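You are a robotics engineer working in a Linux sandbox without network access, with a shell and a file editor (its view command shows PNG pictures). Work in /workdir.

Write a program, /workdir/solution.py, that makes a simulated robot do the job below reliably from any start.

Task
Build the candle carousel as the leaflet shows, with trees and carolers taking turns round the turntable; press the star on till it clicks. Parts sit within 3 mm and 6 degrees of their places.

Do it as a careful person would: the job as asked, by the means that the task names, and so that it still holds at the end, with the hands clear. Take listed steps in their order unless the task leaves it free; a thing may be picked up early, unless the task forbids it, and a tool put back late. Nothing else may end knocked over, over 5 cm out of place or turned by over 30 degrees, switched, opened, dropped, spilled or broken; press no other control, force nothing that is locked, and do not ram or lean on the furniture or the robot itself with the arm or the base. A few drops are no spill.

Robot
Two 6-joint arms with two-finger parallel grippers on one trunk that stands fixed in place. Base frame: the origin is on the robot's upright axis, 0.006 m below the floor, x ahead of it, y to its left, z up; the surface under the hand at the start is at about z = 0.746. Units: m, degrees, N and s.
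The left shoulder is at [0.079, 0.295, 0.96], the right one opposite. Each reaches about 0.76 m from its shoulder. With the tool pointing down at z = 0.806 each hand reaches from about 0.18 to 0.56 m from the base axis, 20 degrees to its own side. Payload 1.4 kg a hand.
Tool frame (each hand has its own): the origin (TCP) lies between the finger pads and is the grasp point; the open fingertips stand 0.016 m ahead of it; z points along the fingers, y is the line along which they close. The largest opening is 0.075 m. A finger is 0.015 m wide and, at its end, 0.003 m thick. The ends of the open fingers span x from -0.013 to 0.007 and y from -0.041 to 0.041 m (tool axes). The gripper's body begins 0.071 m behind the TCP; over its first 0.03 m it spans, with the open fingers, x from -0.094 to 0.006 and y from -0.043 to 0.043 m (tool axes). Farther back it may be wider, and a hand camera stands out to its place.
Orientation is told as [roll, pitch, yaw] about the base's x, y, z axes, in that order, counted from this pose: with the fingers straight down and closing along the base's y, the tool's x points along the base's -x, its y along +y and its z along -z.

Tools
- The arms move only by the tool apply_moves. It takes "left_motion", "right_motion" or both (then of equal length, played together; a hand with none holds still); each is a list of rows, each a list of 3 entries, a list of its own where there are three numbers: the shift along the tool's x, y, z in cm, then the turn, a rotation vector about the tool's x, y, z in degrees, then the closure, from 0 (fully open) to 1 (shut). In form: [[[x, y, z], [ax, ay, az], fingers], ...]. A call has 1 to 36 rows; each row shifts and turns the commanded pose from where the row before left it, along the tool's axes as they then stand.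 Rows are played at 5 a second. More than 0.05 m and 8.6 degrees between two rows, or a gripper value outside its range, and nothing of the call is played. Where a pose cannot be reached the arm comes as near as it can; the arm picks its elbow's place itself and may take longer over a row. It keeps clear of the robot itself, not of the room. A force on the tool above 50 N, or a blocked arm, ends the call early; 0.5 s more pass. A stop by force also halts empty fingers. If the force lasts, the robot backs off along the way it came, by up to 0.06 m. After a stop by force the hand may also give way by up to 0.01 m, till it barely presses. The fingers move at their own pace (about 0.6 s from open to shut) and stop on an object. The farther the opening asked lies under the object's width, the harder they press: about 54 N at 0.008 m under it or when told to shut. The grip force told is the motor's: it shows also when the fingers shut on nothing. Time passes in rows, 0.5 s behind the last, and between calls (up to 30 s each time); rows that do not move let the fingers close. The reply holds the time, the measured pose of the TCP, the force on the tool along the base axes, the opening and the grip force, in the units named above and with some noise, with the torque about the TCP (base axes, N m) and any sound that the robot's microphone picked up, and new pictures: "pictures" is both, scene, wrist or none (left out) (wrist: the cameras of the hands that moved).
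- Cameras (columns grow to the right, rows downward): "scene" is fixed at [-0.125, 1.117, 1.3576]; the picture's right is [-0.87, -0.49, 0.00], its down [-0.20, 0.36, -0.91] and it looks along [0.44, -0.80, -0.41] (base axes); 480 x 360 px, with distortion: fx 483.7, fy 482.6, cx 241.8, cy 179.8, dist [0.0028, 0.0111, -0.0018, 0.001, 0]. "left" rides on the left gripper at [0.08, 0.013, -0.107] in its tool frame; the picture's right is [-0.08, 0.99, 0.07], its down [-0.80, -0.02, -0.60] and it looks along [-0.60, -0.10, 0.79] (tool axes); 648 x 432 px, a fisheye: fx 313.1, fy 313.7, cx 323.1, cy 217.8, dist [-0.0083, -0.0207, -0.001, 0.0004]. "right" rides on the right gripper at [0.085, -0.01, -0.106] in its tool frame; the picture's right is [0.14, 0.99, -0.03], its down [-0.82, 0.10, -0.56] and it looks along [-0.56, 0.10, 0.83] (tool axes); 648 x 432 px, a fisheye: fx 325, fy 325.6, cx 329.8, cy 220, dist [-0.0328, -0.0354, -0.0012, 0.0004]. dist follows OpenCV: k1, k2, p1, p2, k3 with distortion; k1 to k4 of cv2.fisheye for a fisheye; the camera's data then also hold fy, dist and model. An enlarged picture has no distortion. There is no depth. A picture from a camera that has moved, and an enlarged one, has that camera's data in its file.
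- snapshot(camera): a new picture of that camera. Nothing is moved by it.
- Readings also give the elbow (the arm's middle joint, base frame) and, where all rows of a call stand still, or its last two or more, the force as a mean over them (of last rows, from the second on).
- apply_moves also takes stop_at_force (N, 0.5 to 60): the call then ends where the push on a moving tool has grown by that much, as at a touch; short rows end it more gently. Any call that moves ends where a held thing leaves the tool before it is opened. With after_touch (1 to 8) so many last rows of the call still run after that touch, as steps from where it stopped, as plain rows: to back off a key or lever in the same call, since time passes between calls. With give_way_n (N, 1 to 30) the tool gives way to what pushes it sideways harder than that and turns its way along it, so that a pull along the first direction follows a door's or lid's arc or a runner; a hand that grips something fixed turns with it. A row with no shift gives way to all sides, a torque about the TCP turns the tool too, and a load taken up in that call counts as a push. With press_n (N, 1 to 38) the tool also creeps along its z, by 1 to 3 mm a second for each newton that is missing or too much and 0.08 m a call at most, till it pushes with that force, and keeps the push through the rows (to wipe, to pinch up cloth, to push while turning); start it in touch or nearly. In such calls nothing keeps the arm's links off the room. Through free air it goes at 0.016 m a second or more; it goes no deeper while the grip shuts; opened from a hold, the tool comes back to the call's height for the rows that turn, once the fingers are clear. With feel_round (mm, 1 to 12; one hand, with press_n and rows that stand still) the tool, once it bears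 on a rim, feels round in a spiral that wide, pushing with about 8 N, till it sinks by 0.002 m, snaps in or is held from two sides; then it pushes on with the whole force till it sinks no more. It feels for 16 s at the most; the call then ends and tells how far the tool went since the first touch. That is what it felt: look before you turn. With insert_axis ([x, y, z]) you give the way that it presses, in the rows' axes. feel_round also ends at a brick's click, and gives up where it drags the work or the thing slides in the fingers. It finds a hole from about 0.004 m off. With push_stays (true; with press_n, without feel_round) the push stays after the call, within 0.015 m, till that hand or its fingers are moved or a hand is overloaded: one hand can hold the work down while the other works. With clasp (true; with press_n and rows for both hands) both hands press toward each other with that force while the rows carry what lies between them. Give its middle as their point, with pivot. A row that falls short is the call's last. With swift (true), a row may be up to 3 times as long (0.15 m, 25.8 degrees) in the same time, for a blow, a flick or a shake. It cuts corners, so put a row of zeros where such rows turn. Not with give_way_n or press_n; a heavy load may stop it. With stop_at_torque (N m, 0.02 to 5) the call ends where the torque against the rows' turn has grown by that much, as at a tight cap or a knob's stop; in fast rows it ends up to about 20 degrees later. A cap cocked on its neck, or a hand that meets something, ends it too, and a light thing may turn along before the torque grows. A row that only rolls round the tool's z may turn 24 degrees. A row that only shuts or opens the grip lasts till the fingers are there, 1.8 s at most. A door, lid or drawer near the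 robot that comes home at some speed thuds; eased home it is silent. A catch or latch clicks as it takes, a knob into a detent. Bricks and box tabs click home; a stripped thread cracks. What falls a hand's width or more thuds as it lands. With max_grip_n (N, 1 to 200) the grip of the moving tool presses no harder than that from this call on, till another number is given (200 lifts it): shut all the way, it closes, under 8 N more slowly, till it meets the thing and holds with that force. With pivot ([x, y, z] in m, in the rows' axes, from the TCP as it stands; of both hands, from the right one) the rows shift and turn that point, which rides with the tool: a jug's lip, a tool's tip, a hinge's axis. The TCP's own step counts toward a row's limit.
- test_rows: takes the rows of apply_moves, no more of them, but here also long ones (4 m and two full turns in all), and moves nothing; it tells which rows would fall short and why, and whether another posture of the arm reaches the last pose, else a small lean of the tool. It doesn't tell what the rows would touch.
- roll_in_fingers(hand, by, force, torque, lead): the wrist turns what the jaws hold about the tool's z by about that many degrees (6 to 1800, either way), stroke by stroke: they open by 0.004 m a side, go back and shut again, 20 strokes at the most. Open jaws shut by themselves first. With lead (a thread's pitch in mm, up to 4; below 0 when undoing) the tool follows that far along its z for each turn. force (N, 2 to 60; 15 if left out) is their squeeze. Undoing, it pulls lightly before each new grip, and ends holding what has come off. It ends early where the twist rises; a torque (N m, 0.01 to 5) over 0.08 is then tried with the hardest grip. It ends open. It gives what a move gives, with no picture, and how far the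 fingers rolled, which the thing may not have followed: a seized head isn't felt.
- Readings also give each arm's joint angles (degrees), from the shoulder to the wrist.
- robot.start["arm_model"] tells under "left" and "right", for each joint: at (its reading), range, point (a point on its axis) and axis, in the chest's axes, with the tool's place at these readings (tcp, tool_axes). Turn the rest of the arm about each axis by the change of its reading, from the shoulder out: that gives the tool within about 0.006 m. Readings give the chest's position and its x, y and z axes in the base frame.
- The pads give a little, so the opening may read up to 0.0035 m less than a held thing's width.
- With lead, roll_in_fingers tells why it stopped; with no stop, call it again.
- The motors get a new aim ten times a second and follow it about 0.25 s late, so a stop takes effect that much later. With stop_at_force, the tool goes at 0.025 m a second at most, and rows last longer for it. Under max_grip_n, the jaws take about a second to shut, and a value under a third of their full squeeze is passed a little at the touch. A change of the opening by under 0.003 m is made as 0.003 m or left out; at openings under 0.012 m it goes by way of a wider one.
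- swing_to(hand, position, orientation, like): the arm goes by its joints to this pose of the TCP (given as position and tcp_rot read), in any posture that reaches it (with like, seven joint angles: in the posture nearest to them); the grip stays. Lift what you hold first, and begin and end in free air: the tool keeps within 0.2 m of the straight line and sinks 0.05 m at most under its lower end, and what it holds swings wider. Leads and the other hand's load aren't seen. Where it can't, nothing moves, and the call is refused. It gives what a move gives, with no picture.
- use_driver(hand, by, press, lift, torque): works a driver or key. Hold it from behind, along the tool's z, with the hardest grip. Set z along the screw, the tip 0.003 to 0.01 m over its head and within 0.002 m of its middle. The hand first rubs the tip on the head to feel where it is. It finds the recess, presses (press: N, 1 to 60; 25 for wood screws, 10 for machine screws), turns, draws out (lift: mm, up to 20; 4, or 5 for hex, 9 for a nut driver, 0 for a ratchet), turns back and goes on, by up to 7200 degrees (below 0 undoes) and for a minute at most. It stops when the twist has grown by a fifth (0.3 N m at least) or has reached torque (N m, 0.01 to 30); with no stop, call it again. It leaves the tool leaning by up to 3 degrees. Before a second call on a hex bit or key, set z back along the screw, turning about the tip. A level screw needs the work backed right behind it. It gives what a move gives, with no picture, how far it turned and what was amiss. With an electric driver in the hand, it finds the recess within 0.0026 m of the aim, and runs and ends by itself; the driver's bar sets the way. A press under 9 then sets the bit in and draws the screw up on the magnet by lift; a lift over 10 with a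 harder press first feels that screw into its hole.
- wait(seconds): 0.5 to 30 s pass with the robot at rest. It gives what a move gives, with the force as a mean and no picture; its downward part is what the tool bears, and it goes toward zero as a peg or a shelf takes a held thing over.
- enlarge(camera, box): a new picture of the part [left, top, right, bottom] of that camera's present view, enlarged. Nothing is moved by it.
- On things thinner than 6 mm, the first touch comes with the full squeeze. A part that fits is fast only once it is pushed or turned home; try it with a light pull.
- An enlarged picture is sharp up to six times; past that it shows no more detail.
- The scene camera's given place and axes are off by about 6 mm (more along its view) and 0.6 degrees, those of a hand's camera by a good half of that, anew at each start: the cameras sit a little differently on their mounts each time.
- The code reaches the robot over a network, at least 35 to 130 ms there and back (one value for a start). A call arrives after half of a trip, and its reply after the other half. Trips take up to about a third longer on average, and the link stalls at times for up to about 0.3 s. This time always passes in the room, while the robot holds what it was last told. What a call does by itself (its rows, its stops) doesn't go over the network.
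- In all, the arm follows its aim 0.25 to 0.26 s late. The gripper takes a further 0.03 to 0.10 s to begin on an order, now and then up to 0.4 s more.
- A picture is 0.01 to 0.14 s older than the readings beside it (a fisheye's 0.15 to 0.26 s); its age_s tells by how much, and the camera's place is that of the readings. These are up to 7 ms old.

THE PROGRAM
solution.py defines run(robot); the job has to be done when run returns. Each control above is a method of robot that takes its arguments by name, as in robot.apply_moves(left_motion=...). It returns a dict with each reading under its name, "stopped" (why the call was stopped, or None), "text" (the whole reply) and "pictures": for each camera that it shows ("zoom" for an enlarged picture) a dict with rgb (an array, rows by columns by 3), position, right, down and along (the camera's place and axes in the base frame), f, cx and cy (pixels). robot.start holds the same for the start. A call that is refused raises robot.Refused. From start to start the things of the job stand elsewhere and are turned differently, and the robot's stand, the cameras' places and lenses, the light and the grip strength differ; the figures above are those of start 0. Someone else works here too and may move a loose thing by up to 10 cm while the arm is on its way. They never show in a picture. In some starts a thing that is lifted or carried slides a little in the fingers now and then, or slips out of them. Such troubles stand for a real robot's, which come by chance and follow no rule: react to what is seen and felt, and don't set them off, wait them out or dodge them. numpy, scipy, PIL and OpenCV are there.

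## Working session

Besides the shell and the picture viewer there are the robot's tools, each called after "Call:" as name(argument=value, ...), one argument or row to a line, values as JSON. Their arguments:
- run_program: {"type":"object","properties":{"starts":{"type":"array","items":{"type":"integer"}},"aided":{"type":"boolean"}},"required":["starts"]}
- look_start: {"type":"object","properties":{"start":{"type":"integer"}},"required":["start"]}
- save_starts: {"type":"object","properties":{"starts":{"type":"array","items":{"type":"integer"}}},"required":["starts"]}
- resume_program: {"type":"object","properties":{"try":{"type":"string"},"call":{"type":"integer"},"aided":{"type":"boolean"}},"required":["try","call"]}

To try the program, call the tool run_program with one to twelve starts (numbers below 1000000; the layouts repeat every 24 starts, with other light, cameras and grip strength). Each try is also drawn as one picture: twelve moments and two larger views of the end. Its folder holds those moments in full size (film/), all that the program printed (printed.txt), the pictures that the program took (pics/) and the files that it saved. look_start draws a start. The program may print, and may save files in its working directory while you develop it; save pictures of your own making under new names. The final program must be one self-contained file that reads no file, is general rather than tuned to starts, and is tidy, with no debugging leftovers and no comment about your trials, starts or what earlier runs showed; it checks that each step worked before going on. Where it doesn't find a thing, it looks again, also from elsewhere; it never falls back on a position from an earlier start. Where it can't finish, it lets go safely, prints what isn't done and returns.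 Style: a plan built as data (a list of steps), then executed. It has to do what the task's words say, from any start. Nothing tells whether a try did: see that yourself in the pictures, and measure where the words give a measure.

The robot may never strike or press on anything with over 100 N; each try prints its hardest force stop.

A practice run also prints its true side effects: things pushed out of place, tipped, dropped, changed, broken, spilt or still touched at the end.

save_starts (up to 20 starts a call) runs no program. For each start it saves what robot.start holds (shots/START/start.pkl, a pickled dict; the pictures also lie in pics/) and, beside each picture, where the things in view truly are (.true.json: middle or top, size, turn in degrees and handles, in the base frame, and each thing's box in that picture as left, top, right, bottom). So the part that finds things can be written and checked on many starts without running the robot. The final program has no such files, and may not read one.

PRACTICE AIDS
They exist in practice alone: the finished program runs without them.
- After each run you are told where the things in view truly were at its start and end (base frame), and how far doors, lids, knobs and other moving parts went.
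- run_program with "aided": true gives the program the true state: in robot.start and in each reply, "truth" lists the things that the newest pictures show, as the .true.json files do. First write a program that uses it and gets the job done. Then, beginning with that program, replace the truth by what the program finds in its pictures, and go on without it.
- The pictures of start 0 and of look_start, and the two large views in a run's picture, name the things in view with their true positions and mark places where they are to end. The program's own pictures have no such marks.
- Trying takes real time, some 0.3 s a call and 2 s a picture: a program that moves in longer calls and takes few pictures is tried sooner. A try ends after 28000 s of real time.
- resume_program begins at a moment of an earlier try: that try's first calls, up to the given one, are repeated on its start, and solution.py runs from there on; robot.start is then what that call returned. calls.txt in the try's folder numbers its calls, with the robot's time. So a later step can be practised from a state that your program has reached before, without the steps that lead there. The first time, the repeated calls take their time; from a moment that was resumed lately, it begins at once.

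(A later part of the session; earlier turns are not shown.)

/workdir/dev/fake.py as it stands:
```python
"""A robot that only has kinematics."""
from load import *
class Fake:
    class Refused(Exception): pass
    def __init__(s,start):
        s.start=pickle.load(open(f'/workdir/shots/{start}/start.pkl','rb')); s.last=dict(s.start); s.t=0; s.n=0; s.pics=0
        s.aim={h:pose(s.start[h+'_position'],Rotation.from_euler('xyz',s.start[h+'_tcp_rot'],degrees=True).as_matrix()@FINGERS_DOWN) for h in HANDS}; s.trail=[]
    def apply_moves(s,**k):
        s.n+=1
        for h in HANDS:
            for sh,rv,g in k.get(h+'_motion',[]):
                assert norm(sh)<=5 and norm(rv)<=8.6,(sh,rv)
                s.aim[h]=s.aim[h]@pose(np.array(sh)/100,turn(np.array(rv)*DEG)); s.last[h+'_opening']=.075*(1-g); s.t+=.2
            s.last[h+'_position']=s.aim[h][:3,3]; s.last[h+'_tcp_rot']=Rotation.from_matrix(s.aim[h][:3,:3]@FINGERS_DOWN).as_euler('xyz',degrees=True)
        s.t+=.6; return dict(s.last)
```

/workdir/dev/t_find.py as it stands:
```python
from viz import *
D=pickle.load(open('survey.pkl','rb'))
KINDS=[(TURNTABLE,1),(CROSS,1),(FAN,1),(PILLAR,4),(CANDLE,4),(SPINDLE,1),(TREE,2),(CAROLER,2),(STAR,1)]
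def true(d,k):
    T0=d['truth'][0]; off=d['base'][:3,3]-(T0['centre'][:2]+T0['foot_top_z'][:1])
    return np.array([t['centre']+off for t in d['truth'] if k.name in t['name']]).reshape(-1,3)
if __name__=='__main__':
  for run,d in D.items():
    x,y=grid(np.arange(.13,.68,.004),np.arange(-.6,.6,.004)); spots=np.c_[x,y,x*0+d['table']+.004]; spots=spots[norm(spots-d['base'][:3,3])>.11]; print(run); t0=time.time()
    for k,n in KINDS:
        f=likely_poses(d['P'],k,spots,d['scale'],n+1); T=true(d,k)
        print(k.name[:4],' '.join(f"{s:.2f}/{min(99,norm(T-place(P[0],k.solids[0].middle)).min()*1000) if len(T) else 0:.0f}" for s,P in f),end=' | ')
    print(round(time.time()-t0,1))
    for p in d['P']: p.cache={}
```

```bash
cd /workdir; ls; ls src dev; wc -l src/*; cat dev/t_plan.py; cat dev/par.sh
```

```text
dev
frozen
pics
runs
shots
solution.py
src
start0
dev:
__pycache__
build.py
calib.pkl
calls.py
cand.pkl
ck.py
close.pkl
e1.py
e2.py
e3.py
ed.py
f_base.py
f_base2.py
f_base3.py
f_fing.py
f_fing0.py
f_fric.py
f_fric2.py
f_fric3.py
f_fric4.py
f_fric5.py
f_hand.py
f_kin.py
f_lay.py
f_rack.py
fake.py
gaps.py
harness.py
heard.py
jl.py
labels.pkl
load.py
mk_labels.py
mk_survey.py
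mksol.sh
mont.py
par.sh
pics.py
plot.py
s.sh
shapes.py
stats.py
survey.pkl
t1.py
t2.py
t3.py
t4.py
t_base.py
t_cal.py
t_cal2.py
t_find.py
t_find2.py
t_plan.py
t_press.py
t_room.py
t_route.py
tm.py
truth.py
v1.py
v2.py
v3.py
v4.py
v5.py
v6.py
v7.py
v8.py
v9.py
viz.py
xlib.py

src:
a_geometry.py
b_arm.py
c_shapes.py
d_kit.py
e_pictures.py
f_arms.py
g_finding.py
h_planning.py
i_bench.py
j_handling.py
k_plan.py
   124 src/a_geometry.py
    52 src/b_arm.py
   232 src/c_shapes.py
   131 src/d_kit.py
   317 src/e_pictures.py
   237 src/f_arms.py
   150 src/g_finding.py
   166 src/h_planning.py
   272 src/i_bench.py
   495 src/j_handling.py
    59 src/k_plan.py
  2235 total
from t_find import *
from fake import Fake
R=pickle.load(open('cand.pkl','rb'))
K={k.name:k for k in list(KIT)+[RACK]}
def scene(run):
    d=D[run]; B=Builder(Fake(int(run[9:]))); B.table,B.scale=d['table'],d['scale']; 
    B.zone=F=pose(d['base'][:3,3])@spun(wrap(yaw_of(d['base']),np.pi/2)); B.base=Body(BASE,BASE.solids,B.scale,F)
    for a,(e,m) in zip(B.arms,d['arms']): a.errors,a.mount=e,m
    B.keep_out=[Body(None,LEAFLET,local=F)]
    B.things=[B.base]+[Body(K[n],K[n].solids,B.scale,W) for n,W,*_ in R[run]]
    spots=B.spots(8*MM); amount,seen=np.sum([p.sample("warm",spots) for p in d['P']],0); B.boards=spots[(amount>.75*seen)&(norm(spots-B.base.position)>.125)]
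    for p in d['P']: p.cache={}
    return B
def tilt(m): return round(np.arccos(-m.grip[2,2])/DEG)
if __name__=='__main__':
  runs=[r for r in D if len(sys.argv)<3 or r[9:] in sys.argv[2:]]
  for run in runs[int(sys.argv[1])::2]:
    B=scene(run); t0=time.time(); B.base.world=shifted(B.base.world,B.handy_place()); msg=f"{run[9:]}"
    for st in PLAN:
        if st.action is not Builder.fill: continue
        for _ in st.seats:
            empty=[s for s in st.seats if s not in B.seated]
            if not any(p.kind is s.kind for p in B.loose() for s in empty): msg+=' ?'; s=empty[0]; b=Body(s.kind,s.kind.solids,B.scale,B.pose_of(s)); b.ride_on(B.bearer(s)); B.things.append(b); break
            seat,m=B.next_move(empty)
            if m.cost>2.5: msg+=f' {seat.kind.name[:3]}{m.arm.hand[0].upper()}{tilt(m)}/{m.cost:.1f}'+'_'*bool(lean_of(m.part.world)>.8)
            if m.cost>AWKWARD:
                d=B.plan_detour(m.part,seat); msg+=f'>{d.cost:.1f}'
            m.part.world=B.pose_of(seat); m.part.ride_on(B.bearer(seat)); B.seated[seat]=m.part
    print(msg,round(time.time()-t0),'s',flush=True)
export OMP_NUM_THREADS=1 OPENBLAS_NUM_THREADS=1; f=$1; shift; python $f 0 "$@" > /tmp/o0 2>&1 & python $f 1 "$@" > /tmp/o1 2>&1; wait; cat /tmp/o0 /tmp/o1 | sort -n -s -k1,1
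```

```bash
cd /workdir; cat src/a_geometry.py src/b_arm.py src/c_shapes.py src/d_kit.py
```

```text
import itertools
from contextlib import suppress
from dataclasses import dataclass, replace
from functools import lru_cache

import cv2
import numpy as np
from scipy.optimize import least_squares
from scipy.sparse.csgraph import dijkstra
from scipy.spatial import ConvexHull
from scipy.spatial.distance import cdist
from scipy.spatial.transform import Rotation

MM = 0.001
DEG = np.pi / 180
UP = np.array([0.0, 0.0, 1.0])
HANDS = ("left", "right")
FINGERS_DOWN = np.diag([-1.0, 1.0, -1.0])


class Trouble(Exception):
    """A step did not work."""


# ---------------------------------------------------------------- geometry

def unit(v):
    v = np.asarray(v, float)
    return v / (np.linalg.norm(v, axis=-1, keepdims=True) + 1e-12)


def norm(v):
    return np.linalg.norm(v, axis=-1)


def turn(rotvec):
    rotvec = np.asarray(rotvec, float)
    return cv2.Rodrigues(rotvec)[0] if rotvec.ndim == 1 else Rotation.from_rotvec(rotvec).as_matrix()


def turn_of(matrix):
    return Rotation.from_matrix(matrix).as_rotvec()


def turn_onto(a, b):
    """The shortest rotation that takes direction a to direction b."""
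    axis = np.cross(a, b)
    return turn(unit(axis) * np.arctan2(norm(axis), np.dot(a, b)))


def pose(position=(0, 0, 0), rotation=np.eye(3)):
    result = np.zeros(np.broadcast_shapes(np.shape(position)[:-1], np.shape(rotation)[:-2]) + (4, 4))
    result[..., :3, :3], result[..., :3, 3], result[..., 3, 3] = rotation, position, 1
    return result


def inverse(frame):
    return np.linalg.inv(frame)


def place(frame, points):
    origin = frame[:3, 3] if frame.ndim == 2 else frame[..., None, :3, 3]
    return np.asarray(points, float) @ frame[..., :3, :3].swapaxes(-1, -2) + origin


def shifted(frame, shift):
    return pose(frame[..., :3, 3] + shift, frame[..., :3, :3])


def nudged(frame, twist):
    """The frame shifted by twist[:3] and turned about its own origin by twist[3:]."""
    return pose(frame[:3, 3] + twist[:3], turn(twist[3:]) @ frame[:3, :3])


def twist_between(a, b):
    return np.r_[b[:3, 3] - a[:3, 3], turn_of(b[:3, :3] @ a[:3, :3].T)]


def lean_of(frame):
    return np.arccos(np.clip(frame[..., 2, 2], -1, 1))


def yaw_of(frame):
    level = turn_onto(frame[:3, 2], UP) @ frame[:3, 0]
    return np.arctan2(level[1], level[0])


def heading(angle):
    return np.stack([np.cos(angle), np.sin(angle), np.zeros_like(angle)], -1)


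def wrap(angle, period=2 * np.pi):
    return (angle + period / 2) % period - period / 2


def spun(angle):
    return pose(rotation=turn(np.multiply.outer(angle, UP)))


def pitched(angle):
    return pose(rotation=turn(np.multiply.outer(angle, [0, 1, 0])))


def hand_pose(position, yaw, tilt):
    """The tool with its fingers leaning by tilt from straight down, toward the heading yaw."""
    return pose(position) @ spun(yaw) @ pitched(-tilt) @ pose(rotation=FINGERS_DOWN)


def grid(*values):
    """All combinations of the values, as one array for each."""
    return [a.ravel() for a in np.meshgrid(*values, indexing="ij")]


def ramp(value, zero, one):
    return np.clip((value - zero) / (one - zero), 0, 1)


def peaks(points, scores, apart, count):
    """Indices of the best scores whose points keep apart from each other."""
    scores, found = scores.copy(), []
    while len(found) < count and len(scores) and scores.max() > -np.inf:
        found.append(int(scores.argmax()))
        scores[norm(points - points[found[-1]]) < apart] = -np.inf
    return found


# ---------------------------------------------------------------- arm kinematics

SHOULDER = {"left": np.array([0.06, 0.3, 0.96]), "right": np.array([0.06, -0.3, 0.96])}
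JOINT_AXES = np.eye(3)[[2, 1, 1, 1, 0, 2]]
LINKS = np.array([[20, 0, 0], [0, 0, 264], [245, 0, 60], [0, 0, -74], [0, 0, 0], [-44, 0, -166.3]]) * MM
WRIST = -LINKS[3:].sum(0) @ FINGERS_DOWN
JOINT_RANGE = np.array([[-148, 148], [-88, 118], [-88, 85], [-178, -2], [-88, 88], [-118, 118]]) * DEG


def forward(hand, joints):
    """The six joint frames and, last, the tool's pose."""
    joints = np.asarray(joints, float)
    frame, frames = pose(SHOULDER[hand]), []
    for k, (axis, link) in enumerate(zip(JOINT_AXES, LINKS)):
        skew, angle = np.pad(np.cross(np.eye(3), axis), (0, 1)), joints[..., k, None, None]
        frames.append(frame @ (np.eye(4) + np.sin(angle) * skew + (1 - np.cos(angle)) * (skew @ skew)))
        frame = frames[-1] @ pose(link)
    return np.stack(frames + [frame @ pose(rotation=FINGERS_DOWN)], -3)


def tool_pose(hand, joints):
    return forward(hand, joints)[..., 6, :, :]


def jacobian(hand, joints, point):
    """The twist at a point of the tool for a turn of each joint, as columns."""
    frames = forward(hand, joints)[:6]
    axes = np.einsum("jab,jb->ja", frames[:, :3, :3], JOINT_AXES)
    return np.c_[np.cross(axes, point - frames[:, :3, 3]), axes].T


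def joints_for(hand, tools):
    """Elbow-up joint angles for tool poses, and a measure of how far the arm stays from full stretch."""
    axes = tools[..., :3, :3] @ FINGERS_DOWN
    wrist = tools[..., :3, 3] - axes @ LINKS[5] - SHOULDER[hand]
    swing = np.arctan2(wrist[..., 1], wrist[..., 0])
    out, side = heading(swing), heading(swing + np.pi / 2)
    back = axes[..., 2]
    pitch = np.arctan2((back * out).sum(-1), back[..., 2])
    roll = -np.arcsin(np.clip((back * side).sum(-1), -1, 1))
    ahead = out * np.cos(pitch)[..., None] - UP * np.sin(pitch)[..., None]
    spin = np.arctan2(-(ahead * axes[..., 1]).sum(-1), (ahead * axes[..., 0]).sum(-1))
    far = norm(wrist[..., :2]) - LINKS[0, 0] - LINKS[3, 2] * np.sin(pitch)
    high = wrist[..., 2] - LINKS[3, 2] * np.cos(pitch)
    upper, fore = norm(LINKS[1]), norm(LINKS[2])
    cosine = (far ** 2 + high ** 2 - upper ** 2 - fore ** 2) / (2 * upper * fore)
    bend = np.arccos(np.clip(cosine, -1, 1))
    lift = np.arctan2(far, high) - np.arctan2(fore * np.sin(bend), upper + fore * np.cos(bend))
    elbow = bend - np.arctan2(LINKS[2, 0], LINKS[2, 2])
    return np.stack([swing, lift, elbow, pitch - lift - elbow, roll, spin], -1), (0.95 - cosine) * 2


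# ---------------------------------------------------------------- shapes

SKIN = 0.03 * MM


def spaced(length, spacing):
    count = max(1, int(np.ceil(length / spacing)))
    return (np.arange(count) + 0.5) / count


def along_lines(starts, ends, spacing):
    """Evenly spaced points on line pieces, and the index of the piece that each lies on."""
    counts = np.maximum(1, np.ceil(norm(ends - starts) / spacing)).astype(int)
    index = np.repeat(np.arange(len(counts)), counts)
    share = (np.arange(len(index)) - (np.cumsum(counts) - counts)[index] + 0.5) / counts[index]
    return starts[index] + share[:, None] * (ends - starts)[index], index


class Turned:
    """A solid of revolution. Its profile of (radius, height) in mm runs outward, up and inward.

    A third entry of 0 marks a corner of the profile that shows no edge.
    """

    def __init__(self, profile, at=(0, 0, 0)):
        self.at = np.asarray(at, float) * MM
        self.profile = np.array([row[:2] for row in profile], float) * MM
        self.rings = [i for i, row in enumerate(profile) if row[0] > 0 and len(row) == 2]
        step = np.diff(self.profile, axis=0)
        self.normals = unit(step[:, ::-1] * [1, -1])
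        heights = self.profile[:, 1]
        self.middle = self.at + UP * (heights.max() + heights.min()) / 2
        self.extent = np.hypot(self.profile[:, 0].max(), np.ptp(heights) / 2)
        self.corners = self.at + np.concatenate([ring_of(16, radius) + UP * z for radius, z in self.profile])

    def outline(self, eye, spacing):
        """Points, directions and outward normals of the rings and of the outline seen from eye."""
        pieces = []
        for i in self.rings:
            radius, height = self.profile[i]
            angles = 2 * np.pi * spaced(2 * np.pi * radius, min(spacing, radius))
            lean = unit(self.normals[max(i - 1, 0):i + 1].sum(0))
            out = heading(angles)
            pieces.append((out * radius + UP * height, heading(angles + np.pi / 2), out * lean[0] + UP * lean[1]))
        eye = eye - self.at
        low, high, normals = self.profile[:-1], self.profile[1:], self.normals
        cosine = (low[:, 0] - normals[:, 1] * (eye[2] - low[:, 1]) / np.maximum(normals[:, 0], 1e-6))
        cosine = cosine / (norm(eye[:2]) + 1e-9)
        grazed = np.flatnonzero((normals[:, 0] > 0.05) & (np.abs(cosine) < 1))
        for side in (-1, 1) if len(grazed) else ():
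            out = heading(np.arctan2(eye[1], eye[0]) + side * np.arccos(cosine[grazed]))
            starts, ends, outward = (out * a[grazed, :1] + UP * a[grazed, 1:] for a in (low, high, normals))
            points, index = along_lines(starts, ends, spacing)
            pieces.append((points, unit(ends - starts)[index], outward[index]))
        points, directions, outward = (np.concatenate(a) for a in zip(*pieces))
        return points + self.at, directions, outward

    def hides(self, points, eye):
        start, way = (points - self.at)[:, None], (eye - points)[:, None]
        low, step = self.profile[:-1], np.diff(self.profile, axis=0)
        rise = np.where(np.abs(step[:, 1]) < 1e-6, 1e-6, step[:, 1])
        slope = step[:, 0] / rise
        radius, growth = low[:, 0] + slope * (start[..., 2] - low[:, 1]), slope * way[..., 2]
        a = (way[..., :2] ** 2).sum(-1) - growth ** 2 + 1e-15
        b = (start[..., :2] * way[..., :2]).sum(-1) - radius * growth
        square = b * b - a * ((start[..., :2] ** 2).sum(-1) - radius ** 2)
        hidden = np.zeros(len(points), bool)
        for sign in (-1, 1):
            share = (-b + sign * np.sqrt(np.maximum(square, 0))) / a
            level = (start[..., 2] + share * way[..., 2] - low[:, 1]) / rise
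            hidden |= ((square > 0) & (share > 0) & (share < 1) & (level >= 0) & (level <= 1)).any(1)
        return hidden

    def distance(self, points):
        """Distance from the solid with its holes filled; below zero inside it."""
        local = points - self.at
        radius, height = norm(local[:, :2])[:, None], local[:, 2:]
        outer = self.normals[:, 0] > 0.05
        low, high = self.profile[:-1][outer], self.profile[1:][outer]
        level = np.clip((height - low[:, 1]) / (high[:, 1] - low[:, 1]), 0, 1)
        aside = radius - (low[:, 0] + level * (high[:, 0] - low[:, 0]))
        beyond = np.maximum(low[:, 1] - height, height - high[:, 1])
        outside = np.hypot(np.maximum(aside, 0), np.maximum(beyond, 0))
        return np.where(outside > 0, outside, aside).min(1)


class Block:
    """The convex solid round some corners, given in mm."""

    def __init__(self, corners):
        self.corners = corners = np.asarray(corners, float) * MM
        hull = ConvexHull(corners)
        self.planes = hull.equations[np.unique(hull.equations.round(6), axis=0, return_index=True)[1]]
        edges = {}
        for face, others in enumerate(hull.neighbors):
            for other in others:
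                if hull.equations[face, :3] @ hull.equations[other, :3] < 0.97:
                    ends = tuple(sorted(set(hull.simplices[face]) & set(hull.simplices[other])))
                    edges[ends] = unit(hull.equations[face, :3] + hull.equations[other, :3])
        self.edges = corners[np.array(sorted(edges))]
        self.outward = np.array([edges[ends] for ends in sorted(edges)])
        self.middle = (corners.max(0) + corners.min(0)) / 2
        self.extent = norm(corners - self.middle).max()

    def outline(self, eye, spacing):
        points, index = along_lines(self.edges[:, 0], self.edges[:, 1], spacing)
        return points, unit(self.edges[:, 1] - self.edges[:, 0])[index], self.outward[index]

    def hides(self, points, eye):
        gap = points @ self.planes[:, :3].T + self.planes[:, 3]
        rate = (eye - points) @ self.planes[:, :3].T + 1e-15
        enter = np.where(rate < 0, -gap / rate, 0).max(1)
        leave = np.where(rate > 0, -gap / rate, 1).min(1)
        return np.maximum(enter, 0) < np.minimum(leave, 1)

    def distance(self, points):
        return (points @ self.planes[:, :3].T + self.planes[:, 3]).max(1)


class Balls:
    """Balls that stand for something bulky; centres and radii in m."""

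    def __init__(self, centres, radii):
        self.centres, self.radii = centres, radii
        self.corners = np.r_[centres - radii[:, None], centres + radii[:, None]]
        self.middle = centres.mean(0)
        self.extent = (norm(centres - self.middle) + radii).max()

    def hides(self, points, eye):
        way = self.centres - eye
        along = np.clip(unit(points - eye) @ way.T, 0, norm(points - eye)[:, None])
        beside = (way ** 2).sum(1) - 2 * along * (unit(points - eye) @ way.T) + along ** 2
        return (beside < self.radii ** 2).any(1)

    def distance(self, points):
        return (cdist(points, self.centres) - self.radii).min(1)


def slab(outline, low, high, frame=None):
    corners = np.array([(x, y, z) for z in (low, high) for x, y, *_ in outline], float)
    return Block(corners if frame is None else place(frame, corners))


def box(x, y, z, frame=None):
    return slab(list(itertools.product(x, y)), *z, frame)


def ring_of(count, radius, first=0.0):
    return radius * heading(first + 2 * np.pi * np.arange(count) / count)


class Frame:
    """A pose that may ride on another one."""

    def __init__(self, local=None, parent=None):
        self.local, self.parent = pose() if local is None else local, parent

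    @property
    def world(self):
        return self.local if self.parent is None else self.parent.world @ self.local

    @world.setter
    def world(self, value):
        self.local = value if self.parent is None else inverse(self.parent.world) @ value

    @property
    def position(self):
        return self.world[:3, 3]

    def ride_on(self, parent):
        world = self.world
        self.parent, self.world = parent, world

    def chain(self):
        return [self] + ([] if self.parent is None else self.parent.chain())


class Body(Frame):
    """Solids at a pose, enlarged by scale."""

    def __init__(self, kind, solids, scale=1.0, local=None, parent=None):
        super().__init__(local, parent)
        self.kind, self.solids, self.scale = kind, solids, scale
        self.corners = np.concatenate([solid.corners for solid in solids])

    @property
    def middle(self):
        return place(self.world, (self.corners.max(0) + self.corners.min(0)) / 2 * self.scale)

    def point(self, local_mm):
        return place(self.world, np.asarray(local_mm, float) * MM * self.scale)

    def hull(self):
        return place(self.world, self.corners * self.scale)

    def own(self, points):
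        return place(inverse(self.world), points) / self.scale

    def outline(self, eye, spacing):
        eye, frame = self.own(eye), self.world
        pieces = [solid.outline(eye, spacing / self.scale) for solid in self.solids]
        points, directions, outward = (np.concatenate(a) for a in zip(*pieces))
        return place(frame, points * self.scale), directions @ frame[:3, :3].T, outward @ frame[:3, :3].T

    def hides(self, points, eye):
        points, eye = self.own(points), self.own(eye)
        rays, hidden = unit(points - eye), np.zeros(len(points), bool)
        for solid in self.solids:
            way = solid.middle - eye
            near = ~hidden & (way @ way - (rays @ way) ** 2 < (solid.extent + MM) ** 2)
            if near.any():
                hidden[near] = solid.hides(points[near], eye)
        return hidden

    def distance(self, points, limits):
        """Distances of points from the body, cut off at their limits."""
        points, result = self.own(points), limits.copy()
        for solid in self.solids:
            near = np.flatnonzero(((points - solid.middle) ** 2).sum(1) < (solid.extent + result / self.scale) ** 2)
            if len(near):
                result[near] = np.minimum(result[near], solid.distance(points[near]) * self.scale)
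        return result

    def bounds(self, margin):
        return self.hull().min(0) - margin, self.hull().max(0) + margin

    def skeleton(self):
        """A few points, in its own frame, that stand for the body."""
        points = np.concatenate([solid.outline(np.ones(3), 8 * MM)[0] for solid in self.solids]) * self.scale
        return points[peaks(points, norm(points - points.mean(0)), 12 * MM, 90)]


# ---------------------------------------------------------------- the kit (mm, at its nominal size)

@dataclass
class Mark:
    """A colour that shows at some spots of a part and not at others.

    A spot is x, y and z in the part, a step toward the eye and a step aside.
    """
    colour: str
    inside: np.ndarray
    outside: np.ndarray


def band(colour, radius, heights, plain=()):
    """A colour all round a turned part at these heights, but not beside it or at the plain heights."""
    beside = [(0, 0, z, 0, side * (radius + 5)) for z in heights for side in (-1, 1)]
    return Mark(colour, np.array([(0, 0, z, 0.9 * radius, side * radius) for z in heights for side in (-0.4, 0.4)]),
                np.array(beside + [(0, 0, z, 0.9 * radius, 0) for z in plain]))


def patch(colour, inside, outside):
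    return Mark(colour, *(np.pad(np.reshape(spots, (-1, 3)), ((0, 0), (0, 2))) for spots in (inside, outside)))


@dataclass(eq=False)
class Kind:
    """A kind of part.

    holds: height and width of each place to grip; facings: the hand's spins (degrees), where it is not round;
    period: the turn after which it looks the same, if it is not round; fallen: its lean when it has fallen over;
    contrast: how strongly its edges show; stand_off: from how far (m) the hand comes straight at it.
    """
    name: str
    solids: list
    marks: list
    holds: list
    facings: tuple = ()
    period: float = 0.0
    fallen: float = 90 * DEG
    contrast: float = 0.48
    stand_off: float = 75 * MM


def octagon(width):
    return ring_of(8, width / np.cos(22.5 * DEG), 22.5 * DEG)


SOCKETS, CUPS, PEGS = ring_of(4, 68, 45 * DEG), ring_of(4, 85), ring_of(4, 32.1)
BASE = Kind(
    "base",
    [slab(octagon(103.25), 0.4, 14.3), slab(octagon(100), 14.3, 17),
     Turned([(12.83, 17), (12.83, 30.3), (6.77, 30.3), (5.44, 28.8), (5.44, 17, 0)])]
    + [Turned([(11.47, 17), (11.47, 31.4), (7.64, 31.4), (6.29, 29.9), (6.29, 17, 0)], at) for at in SOCKETS]
    + [Turned([(15.9, 17, 0), (15.9, 17.8), (10.39, 17.8), (10.39, 31.5), (8.36, 31.5), (7.48, 30), (7.48, 17, 0)], at)
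       for at in CUPS],
    [patch("wood", np.r_[ring_of(4, 35), ring_of(8, 75)] + 17 * UP, ring_of(16, 128)),
     patch("red", np.r_[ring_of(12, 102), ring_of(12, 108, 0.26)] + 8 * UP, ring_of(6, 50) + 17 * UP)],
    holds=[(26, 25.7), (29, 25.7)], period=90 * DEG, fallen=0)
TURNTABLE = Kind(
    "turntable",
    [Turned([(0, 0), (3.1, 0), (5, 2.4), (5, 12.5), (47.1, 12.5), (47.1, 16.9), (46.1, 18), (9.53, 18), (9.53, 42),
             (6.73, 42), (4.47, 39.8), (4.47, 18, 0)])]
    + [Turned([(3, 18.05), (3, 24.5), (1.65, 26), (0, 26)], at) for at in PEGS],
    [patch("white", np.r_[ring_of(8, 42), ring_of(4, 28, 45 * DEG)] + 18 * UP, ring_of(12, 57) + 15 * UP),
     patch("wood", [(0, 0, 24), (0, 0, 32), (0, 0, 39)], ring_of(8, 42) + 18 * UP)],
    holds=[(31, 19), (35, 19)], period=90 * DEG, fallen=20 * DEG)
TREE = Kind(
    "tree",
    [Turned([(3.53, 8, 0), (3.53, 1.46), (4.94, 0), (9.46, 0), (9.46, 16), (11.9, 16), (7.15, 29), (10.45, 29),
             (5.22, 42), (7.97, 42), (1.07, 55), (0, 55)])],
    [band("green", 8, (5, 12, 19, 26, 33, 43), (-7, 66))],
    holds=[(18, 23.8), (22, 23.8)], fallen=96 * DEG, contrast=0.31)
CAROLER = Kind(
    "caroler",
    [Turned([(3.53, 8, 0), (3.53, 1.46), (4.94, 0), (10.55, 0), (10.55, 12), (10.55, 14.8), (10.55, 23), (5.53, 26.5),
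             (7.9, 30, 0), (7.9, 36.1), (8.86, 36.1), (8.86, 38.1), (6.58, 38.1), (6.58, 50), (0, 50)])],
    [band("red", 10.5, (4, 8, 18, 21), (-7, 42)), patch("dark", [(0, 0, 43), (0, 0, 48)], [(0, 0, 64)])],
    holds=[(15, 21.1), (19, 21.1)], contrast=0.35)
PILLAR = Kind(
    "pillar",
    [Turned([(0, 0), (4.2, 0), (5.8, 2), (5.8, 14.3), (7.5, 14.3, 0), (8.46, 15.5), (8.46, 19.7), (8.46, 23.4),
             (8.46, 60.5), (8.46, 70), (8.46, 103.4), (8.46, 107.1), (8.46, 113.3), (7.5, 114.5), (4.1, 114.5),
             (4.1, 122, 0), (1.7, 127.7), (0, 127.7)])],
    [band("green", 8.5, (64, 67), (48, 52, 80, 84)), band("wood", 8.5, (22, 35, 50, 80, 92, 105), (65, 65))],
    holds=[(70, 16.9), (98, 16.9)], contrast=0.34)
CROSS = Kind(
    "cross",
    [Turned([(14, 0), (14, 23.7), (6.77, 23.7), (4.62, 21.75), (4.62, 0, 0)])]
    + [Turned([(4.85, 0, 0), (11.5, 0), (11.5, 6.6), (4.85, 6.6), (4.85, 0, 0)], at) for at in SOCKETS]
    + [box((8, 60), (-6.37, 6.37), (0, 6.3), spun(angle * DEG)) for angle in range(45, 360, 90)],
    [patch("red", np.concatenate([share * SOCKETS for share in (0.3, 0.6, 0.88, 1.1)]) + 6 * UP,
           np.r_[ring_of(4, 40), ring_of(4, 60), 1.3 * SOCKETS])],
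    holds=[(16, 28), (19, 28)], period=90 * DEG, fallen=0)
SPINDLE = Kind(
    "spindle",
    [Turned([(0, 0), (2.6, 0), (3.9, 1.8, 0), (3.9, 154, 0), (2.6, 155.8), (0, 155.8)])],
    [band("dark", 3.9, np.arange(42, 155, 10), (165, 170, 175))],
    holds=[(132, 7.8), (142, 7.8)], contrast=0.55)
CANDLE = Kind(
    "candle",
    [Turned([(0, 0), (5.6, 0), (7.05, 2, 0), (7.05, 60.5, 0), (1.3, 68.9), (0, 68.9)])],
    [band("white", 7, (20, 29, 38, 47, 56, 62), (-7, 82))],
    holds=[(44, 14.1), (54, 14.1)])
FAN = Kind(
    "fan",
    [Turned([(4.5, 14, 0), (4.5, 2.2), (6.7, 0), (13.9, 0), (13.9, 30.3), (12.43, 32), (2.79, 32), (2.79, 39.3),
             (1.48, 40.8), (0, 40.8)])]
    + [slab([(x, side * y) for x, y in ((12, 2.9), (82.9, 16), (87.6, 12.15)) for side in (-1, 1)], -0.85, 0.85,
            spun(angle * DEG) @ pose(9.1 * UP, turn((23.7 * DEG, 0, 0)))) for angle in range(0, 360, 45)],
    [patch("wood", ring_of(6, 40) + 10 * UP, []),
     patch("spokes", np.concatenate([ring_of(40, radius, radius) for radius in (35, 48, 61, 74)]) + 10 * UP, [])],
    holds=[(22, 27.8), (25, 27.8)], period=45 * DEG, fallen=0)
STAR = Kind(
    "star",
    [Turned([(3.25, 9, 0), (3.25, 1.37), (4.86, 0), (9.13, 0), (9.13, 13.56), (0, 13.56)])]
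    + [slab([(0, 0), (15.9, 0), 7.08 * heading(36 * DEG), 7.08 * heading(-36 * DEG)], -2.77, 2.77,
            pose(27.4 * UP) @ pitched(-90 * DEG) @ spun(angle * DEG)) for angle in range(0, 360, 72)],
    [band("yellow", 9, (4, 10), (-7,)), patch("yellow", [(0, 0, 23), (0, 0, 33), (0, -6, 29), (0, 6, 29)], [(0, 0, 50)])],
    holds=[(30, 29.5)], facings=(0, 15, 165), period=180 * DEG, fallen=101 * DEG, contrast=0.22)
STAR_BY_ITS_FACES = replace(STAR, holds=[(30, 5.5)], facings=(90,), stand_off=42 * MM)
RACK = Kind(
    "rack",
    [box((-111, 111), (-114.5, 114.5), (0, 6)), box((78, 106), (-110, 110), (6, 18.5)),
     box((18, 46), (-110, 110), (6, 18)), box((-98, -70), (44, 72), (6, 35.5))],
    [patch("wood", np.c_[tuple(grid((-98, -35, 35, 98), (-100, -35, 35, 100), (6,)))],
           np.concatenate([ring_of(4, 125 / np.cos(angle), angle) for angle in (-0.65, -0.25, 0.25, 0.65)]))],
    holds=[], fallen=0, contrast=0.4)
KIT = {FAN: 1, CROSS: 1, TURNTABLE: 1, PILLAR: 4, CANDLE: 4, SPINDLE: 1, TREE: 2, CAROLER: 2, STAR: 1}
BASE_WEIGHT = 4.0
```

```bash
cd /workdir; cat src/h_planning.py
```

```text
# ---------------------------------------------------------------- room to move

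WIDE_BERTH = 0.04
TRAVEL_GAP = 0.027
JOINT_PACE = np.array([1.6, 1.4, 1.1, 1.1, 1.2, 1.3])


class NoWay(Trouble):
    """An arm cannot get there."""


def travel_time(a, b):
    return norm((a - b) * JOINT_PACE)


def berth(body):
    """The extra distance to keep from a part that stands tall and loose."""
    tippy = body.kind in (PILLAR, SPINDLE, CANDLE) and body.parent is None and lean_of(body.world) < 45 * DEG
    return 5 * MM * tippy


class Space:
    """What an arm has to keep clear of."""

    def __init__(self, arm, floor, bodies):
        self.arm, self.floor = arm, floor
        self.bodies = [(body, berth(body), *body.bounds(berth(body))) for body in bodies]

    def gaps(self, centres, radii, limit=WIDE_BERTH):
        """The least distance, up to limit, of each set of balls from the bodies."""
        x, y, z = points = np.ascontiguousarray(centres.reshape(-1, 3).T)
        radii = np.broadcast_to(radii, centres.shape[:-1]).ravel()
        free = np.minimum(radii + limit, z - self.floor)
        for body, extra, low, high in self.bodies:
            near = np.flatnonzero((z - free < high[2]) & (y + free > low[1]) & (y - free < high[1]))
            near = near[(x[near] + free[near] > low[0]) & (x[near] - free[near] < high[0])]
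            if len(near):
                free[near] = body.distance(points[:, near].T, free[near] + extra) - extra
        return (free - radii).reshape(centres.shape[:-1]).min(-1)

    def clearance(self, joints, opening, limit=WIDE_BERTH, load=None, top=0.0):
        """The arm's least gap in each posture, with the points of a load in the tool's frame.

        The fingertips may touch a level top at the given height. The robot keeps off its own shelf by the motors'
        angles, so there has to be room by those too.
        """
        centres, radii = self.arm.balls(joints, opening, load=load)
        tips = np.flatnonzero(finger_balls(0)[:, 2] > 0)
        centres[:, tips, 2] = np.maximum(centres[:, tips, 2], top + 11 * MM)
        gaps = np.minimum(self.gaps(centres, radii, limit), self.arm.own_gap(joints))
        near = Space(None, 0, [SHELF]).gaps(centres[:, ::3], radii[::3], 0.07) < 0.06
        if near.any():
            as_read = self.arm.balls(self.arm.motors_for(joints[near]), opening)
            gaps[near] = np.minimum(gaps[near], Space(None, 0, [SHELF]).gaps(*as_read) - 3 * MM)
        return gaps

    def waypoints(self, ends):
        """Postures that lead up or back from the two ends, and some that lie over the way between them."""
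        random = np.random.default_rng(0)
        shares = np.clip(random.uniform(-0.5, 1.5, (200, 1)) + random.normal(0, 0.25, (200, 6)), 0, 1)
        lift, bend = random.uniform(0, 0.7, 200), random.uniform(-1.2, 0.6, 200)
        nodes = ends[0] + shares * (ends[1] - ends[0])
        nodes[:, 1:4] += lift[:, None] * np.c_[-np.ones(200), -bend, 1 + bend]
        up, back = (np.outer(a[1:], UP) for a in grid((0, 0.035, 0.07, 0.11, 0.16, 0.22), (0, 0.05, 0.1)))
        for tool in tool_pose(self.arm.hand, ends):
            nodes = np.r_[nodes, self.arm.solve(pose(up) @ tool @ pose(-back))[0]]
        return nodes[self.arm.solve(tool_pose(self.arm.hand, nodes))[1] > 0]

    def route(self, goal, opening, load=None):
        """Stations on a clear way from where the arm is to the goal, and for each whether the way to it is narrow."""
        ends = np.array([self.arm.joints, goal])
        end_gaps = self.clearance(ends, opening, TRAVEL_GAP, load)

        def narrowness(path):
            """From 0 where there is all the room that is wished to 1 where there is just enough."""
            away = travel_time(path[:, None], ends)
            wished = np.minimum((end_gaps - 2 * MM + 0.04 * away).min(1), TRAVEL_GAP - MM)
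            least = np.clip((end_gaps - 3.5 * MM + 0.004 * away).min(1), 4 * MM, 9 * MM)
            return ramp(self.clearance(path, opening, TRAVEL_GAP, load), wished, np.minimum(least, wished - 1.5 * MM))

        if end_gaps[1] < 0 or self.arm.solve(tool_pose(self.arm.hand, goal))[1] < 0:
            raise NoWay(f"there is no room for the {self.arm.hand} arm")
        nodes = self.waypoints(ends)
        nodes = np.r_[ends, nodes[narrowness(nodes) < 0.6]]
        costs, checked = travel_time(nodes[:, None], nodes) + 0.3 + narrowness(nodes), {}
        for _ in range(300):
            before = dijkstra(costs, indices=0, return_predecessors=True)[1]
            stations = [1]
            while stations[0] > 0:
                stations.insert(0, before[stations[0]])
            if stations[0] < 0:
                break
            legs = list(zip(stations, stations[1:]))
            for a, b in sorted(set(legs) - set(checked)):
                path = np.linspace(nodes[a], nodes[b], int(40 * travel_time(nodes[a], nodes[b])) + 4)
                worst = checked[a, b] = narrowness(path).max()
                if worst > 0:
                    costs += 0.5 * worst * np.outer(*(np.exp(-travel_time(nodes, nodes[k]) / 0.2) for k in (a, b)))
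                    costs[a, b] += 4 * worst if worst < 1 else np.inf
                    break
            else:
                return nodes[stations[1:]], np.array([checked[leg] > 0.1 for leg in legs])
        raise NoWay(f"the {self.arm.hand} arm has no clear way")

    def viewpoints(self, target, distances):
        """Clear postures in which the camera has a target beside the fingers."""
        yaw, tilt, distance = grid(np.arange(-180, 180, 15) * DEG, np.arange(-10, 71, 10) * DEG, distances)
        tools = hand_pose(target, yaw, tilt)
        tools = tools @ pose(-place(self.arm.mount, np.outer(distance, unit([0, -0.3, 1]))))
        joints, room = self.arm.solve(tools)
        good = np.flatnonzero(room > 0.06)
        good = good[self.clearance(joints[good], WIDEST) > 0.03]
        return joints[good]


# ---------------------------------------------------------------- grips

SPINS = np.arange(0, 360, 15) * DEG
FINGER_ROOM = 11 * MM


class Grips:
    """The ways to hold a kind of part: for each style and each spin round its axis, the tool's pose in its frame."""

    def __init__(self, kind, scale, tilts=range(-144, 145, 8)):
        hold, reach, tilt = grid(range(len(kind.holds)), (5 * MM, 11.5 * MM), np.array(tilts) * DEG)
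        heights, widths = (np.array(kind.holds) * MM * scale)[hold].T
        tools = hand_pose(np.outer(heights, UP), 0.0, tilt) @ pose(np.outer(reach, -UP) + (MM, 0, 0))
        self.kind, self.tools, self.width = kind, spun(SPINS) @ tools[:, None], widths.max()
        self.body = Body(None, kind.solids, scale)
        balls = np.r_[finger_balls(round(self.width / MM) + 6), HAND_BALLS + (0, 0, 0, 5 * MM)]
        own_gaps = Space(None, -1, [self.body]).gaps(place(self.tools, balls[:, :3]), balls[:, 3])
        misfits = np.where(own_gaps > MM, 0, np.inf)
        if kind.facings:
            askew = np.abs(wrap(SPINS - kind.facings[0] * DEG, np.pi))
            misfits = np.where(np.isin(np.rint(SPINS / DEG) % 180, kind.facings), 2 * askew, np.inf)
        self.costs = (0.2 * hold + 60 * reach + np.minimum(0.4 * tilt ** 2, 1))[:, None] + misfits

    def costs_at(self, space, frame, lift, allowed=True):
        """What it costs to come to each grip of the part at a pose, and to lift it from there."""
        tools, top = frame @ self.tools, place(frame, self.body.hull())[:, 2].min() * (lean_of(frame) > 45 * DEG)
        tips = [(x, side * (self.width + FINGER_ROOM) / 2, 16 * MM) for x in (-5 * MM, 6 * MM) for side in (-1, 1)]
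        depths = np.maximum(top - place(tools, tips)[..., 2].min(-1), 0)
        allowed = allowed & (depths < 4 * MM)
        stations = [tools @ pose(-UP * share * self.kind.stand_off) for share in (0, 1, 0.2, 0.45, 0.7)]
        stations += [shifted(tools, share * lift * UP) for share in (0.4, 1)]
        joints, room = space.arm.solve(np.array(stations))
        gaps = np.where((room.min(0) > 0.03) & np.isfinite(self.costs) & allowed, 15 * MM, 0)
        for posture, spare in zip(joints, np.array([0, 6, 0, 1, 3, 0, 2]) * MM):
            still = gaps > 0
            if still.any():
                clear = space.clearance(posture[still], self.width + FINGER_ROOM, 15 * MM + spare, top=top)
                gaps[still] = np.minimum(gaps[still], clear - spare)
        costs = (5 * MM / (gaps + MM)) ** 2 + 0.08 / np.maximum(room.min(0), 0.01) + 0.3 * depths / MM
        return np.where(gaps > 0, costs + 0.3 * joints[0, ..., 4] ** 2 + 0.05 * joints[0, ..., 5] ** 2, np.inf)


grips_for = lru_cache(None)(Grips)


def spins_apart(spacing):
    """For each spin, the spins that differ from it by a multiple of spacing; 0 stands for any."""
    step = max(1, round(spacing / SPINS[1]))
    return (np.arange(len(SPINS))[:, None] + np.arange(0, len(SPINS), step)) % len(SPINS)
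```

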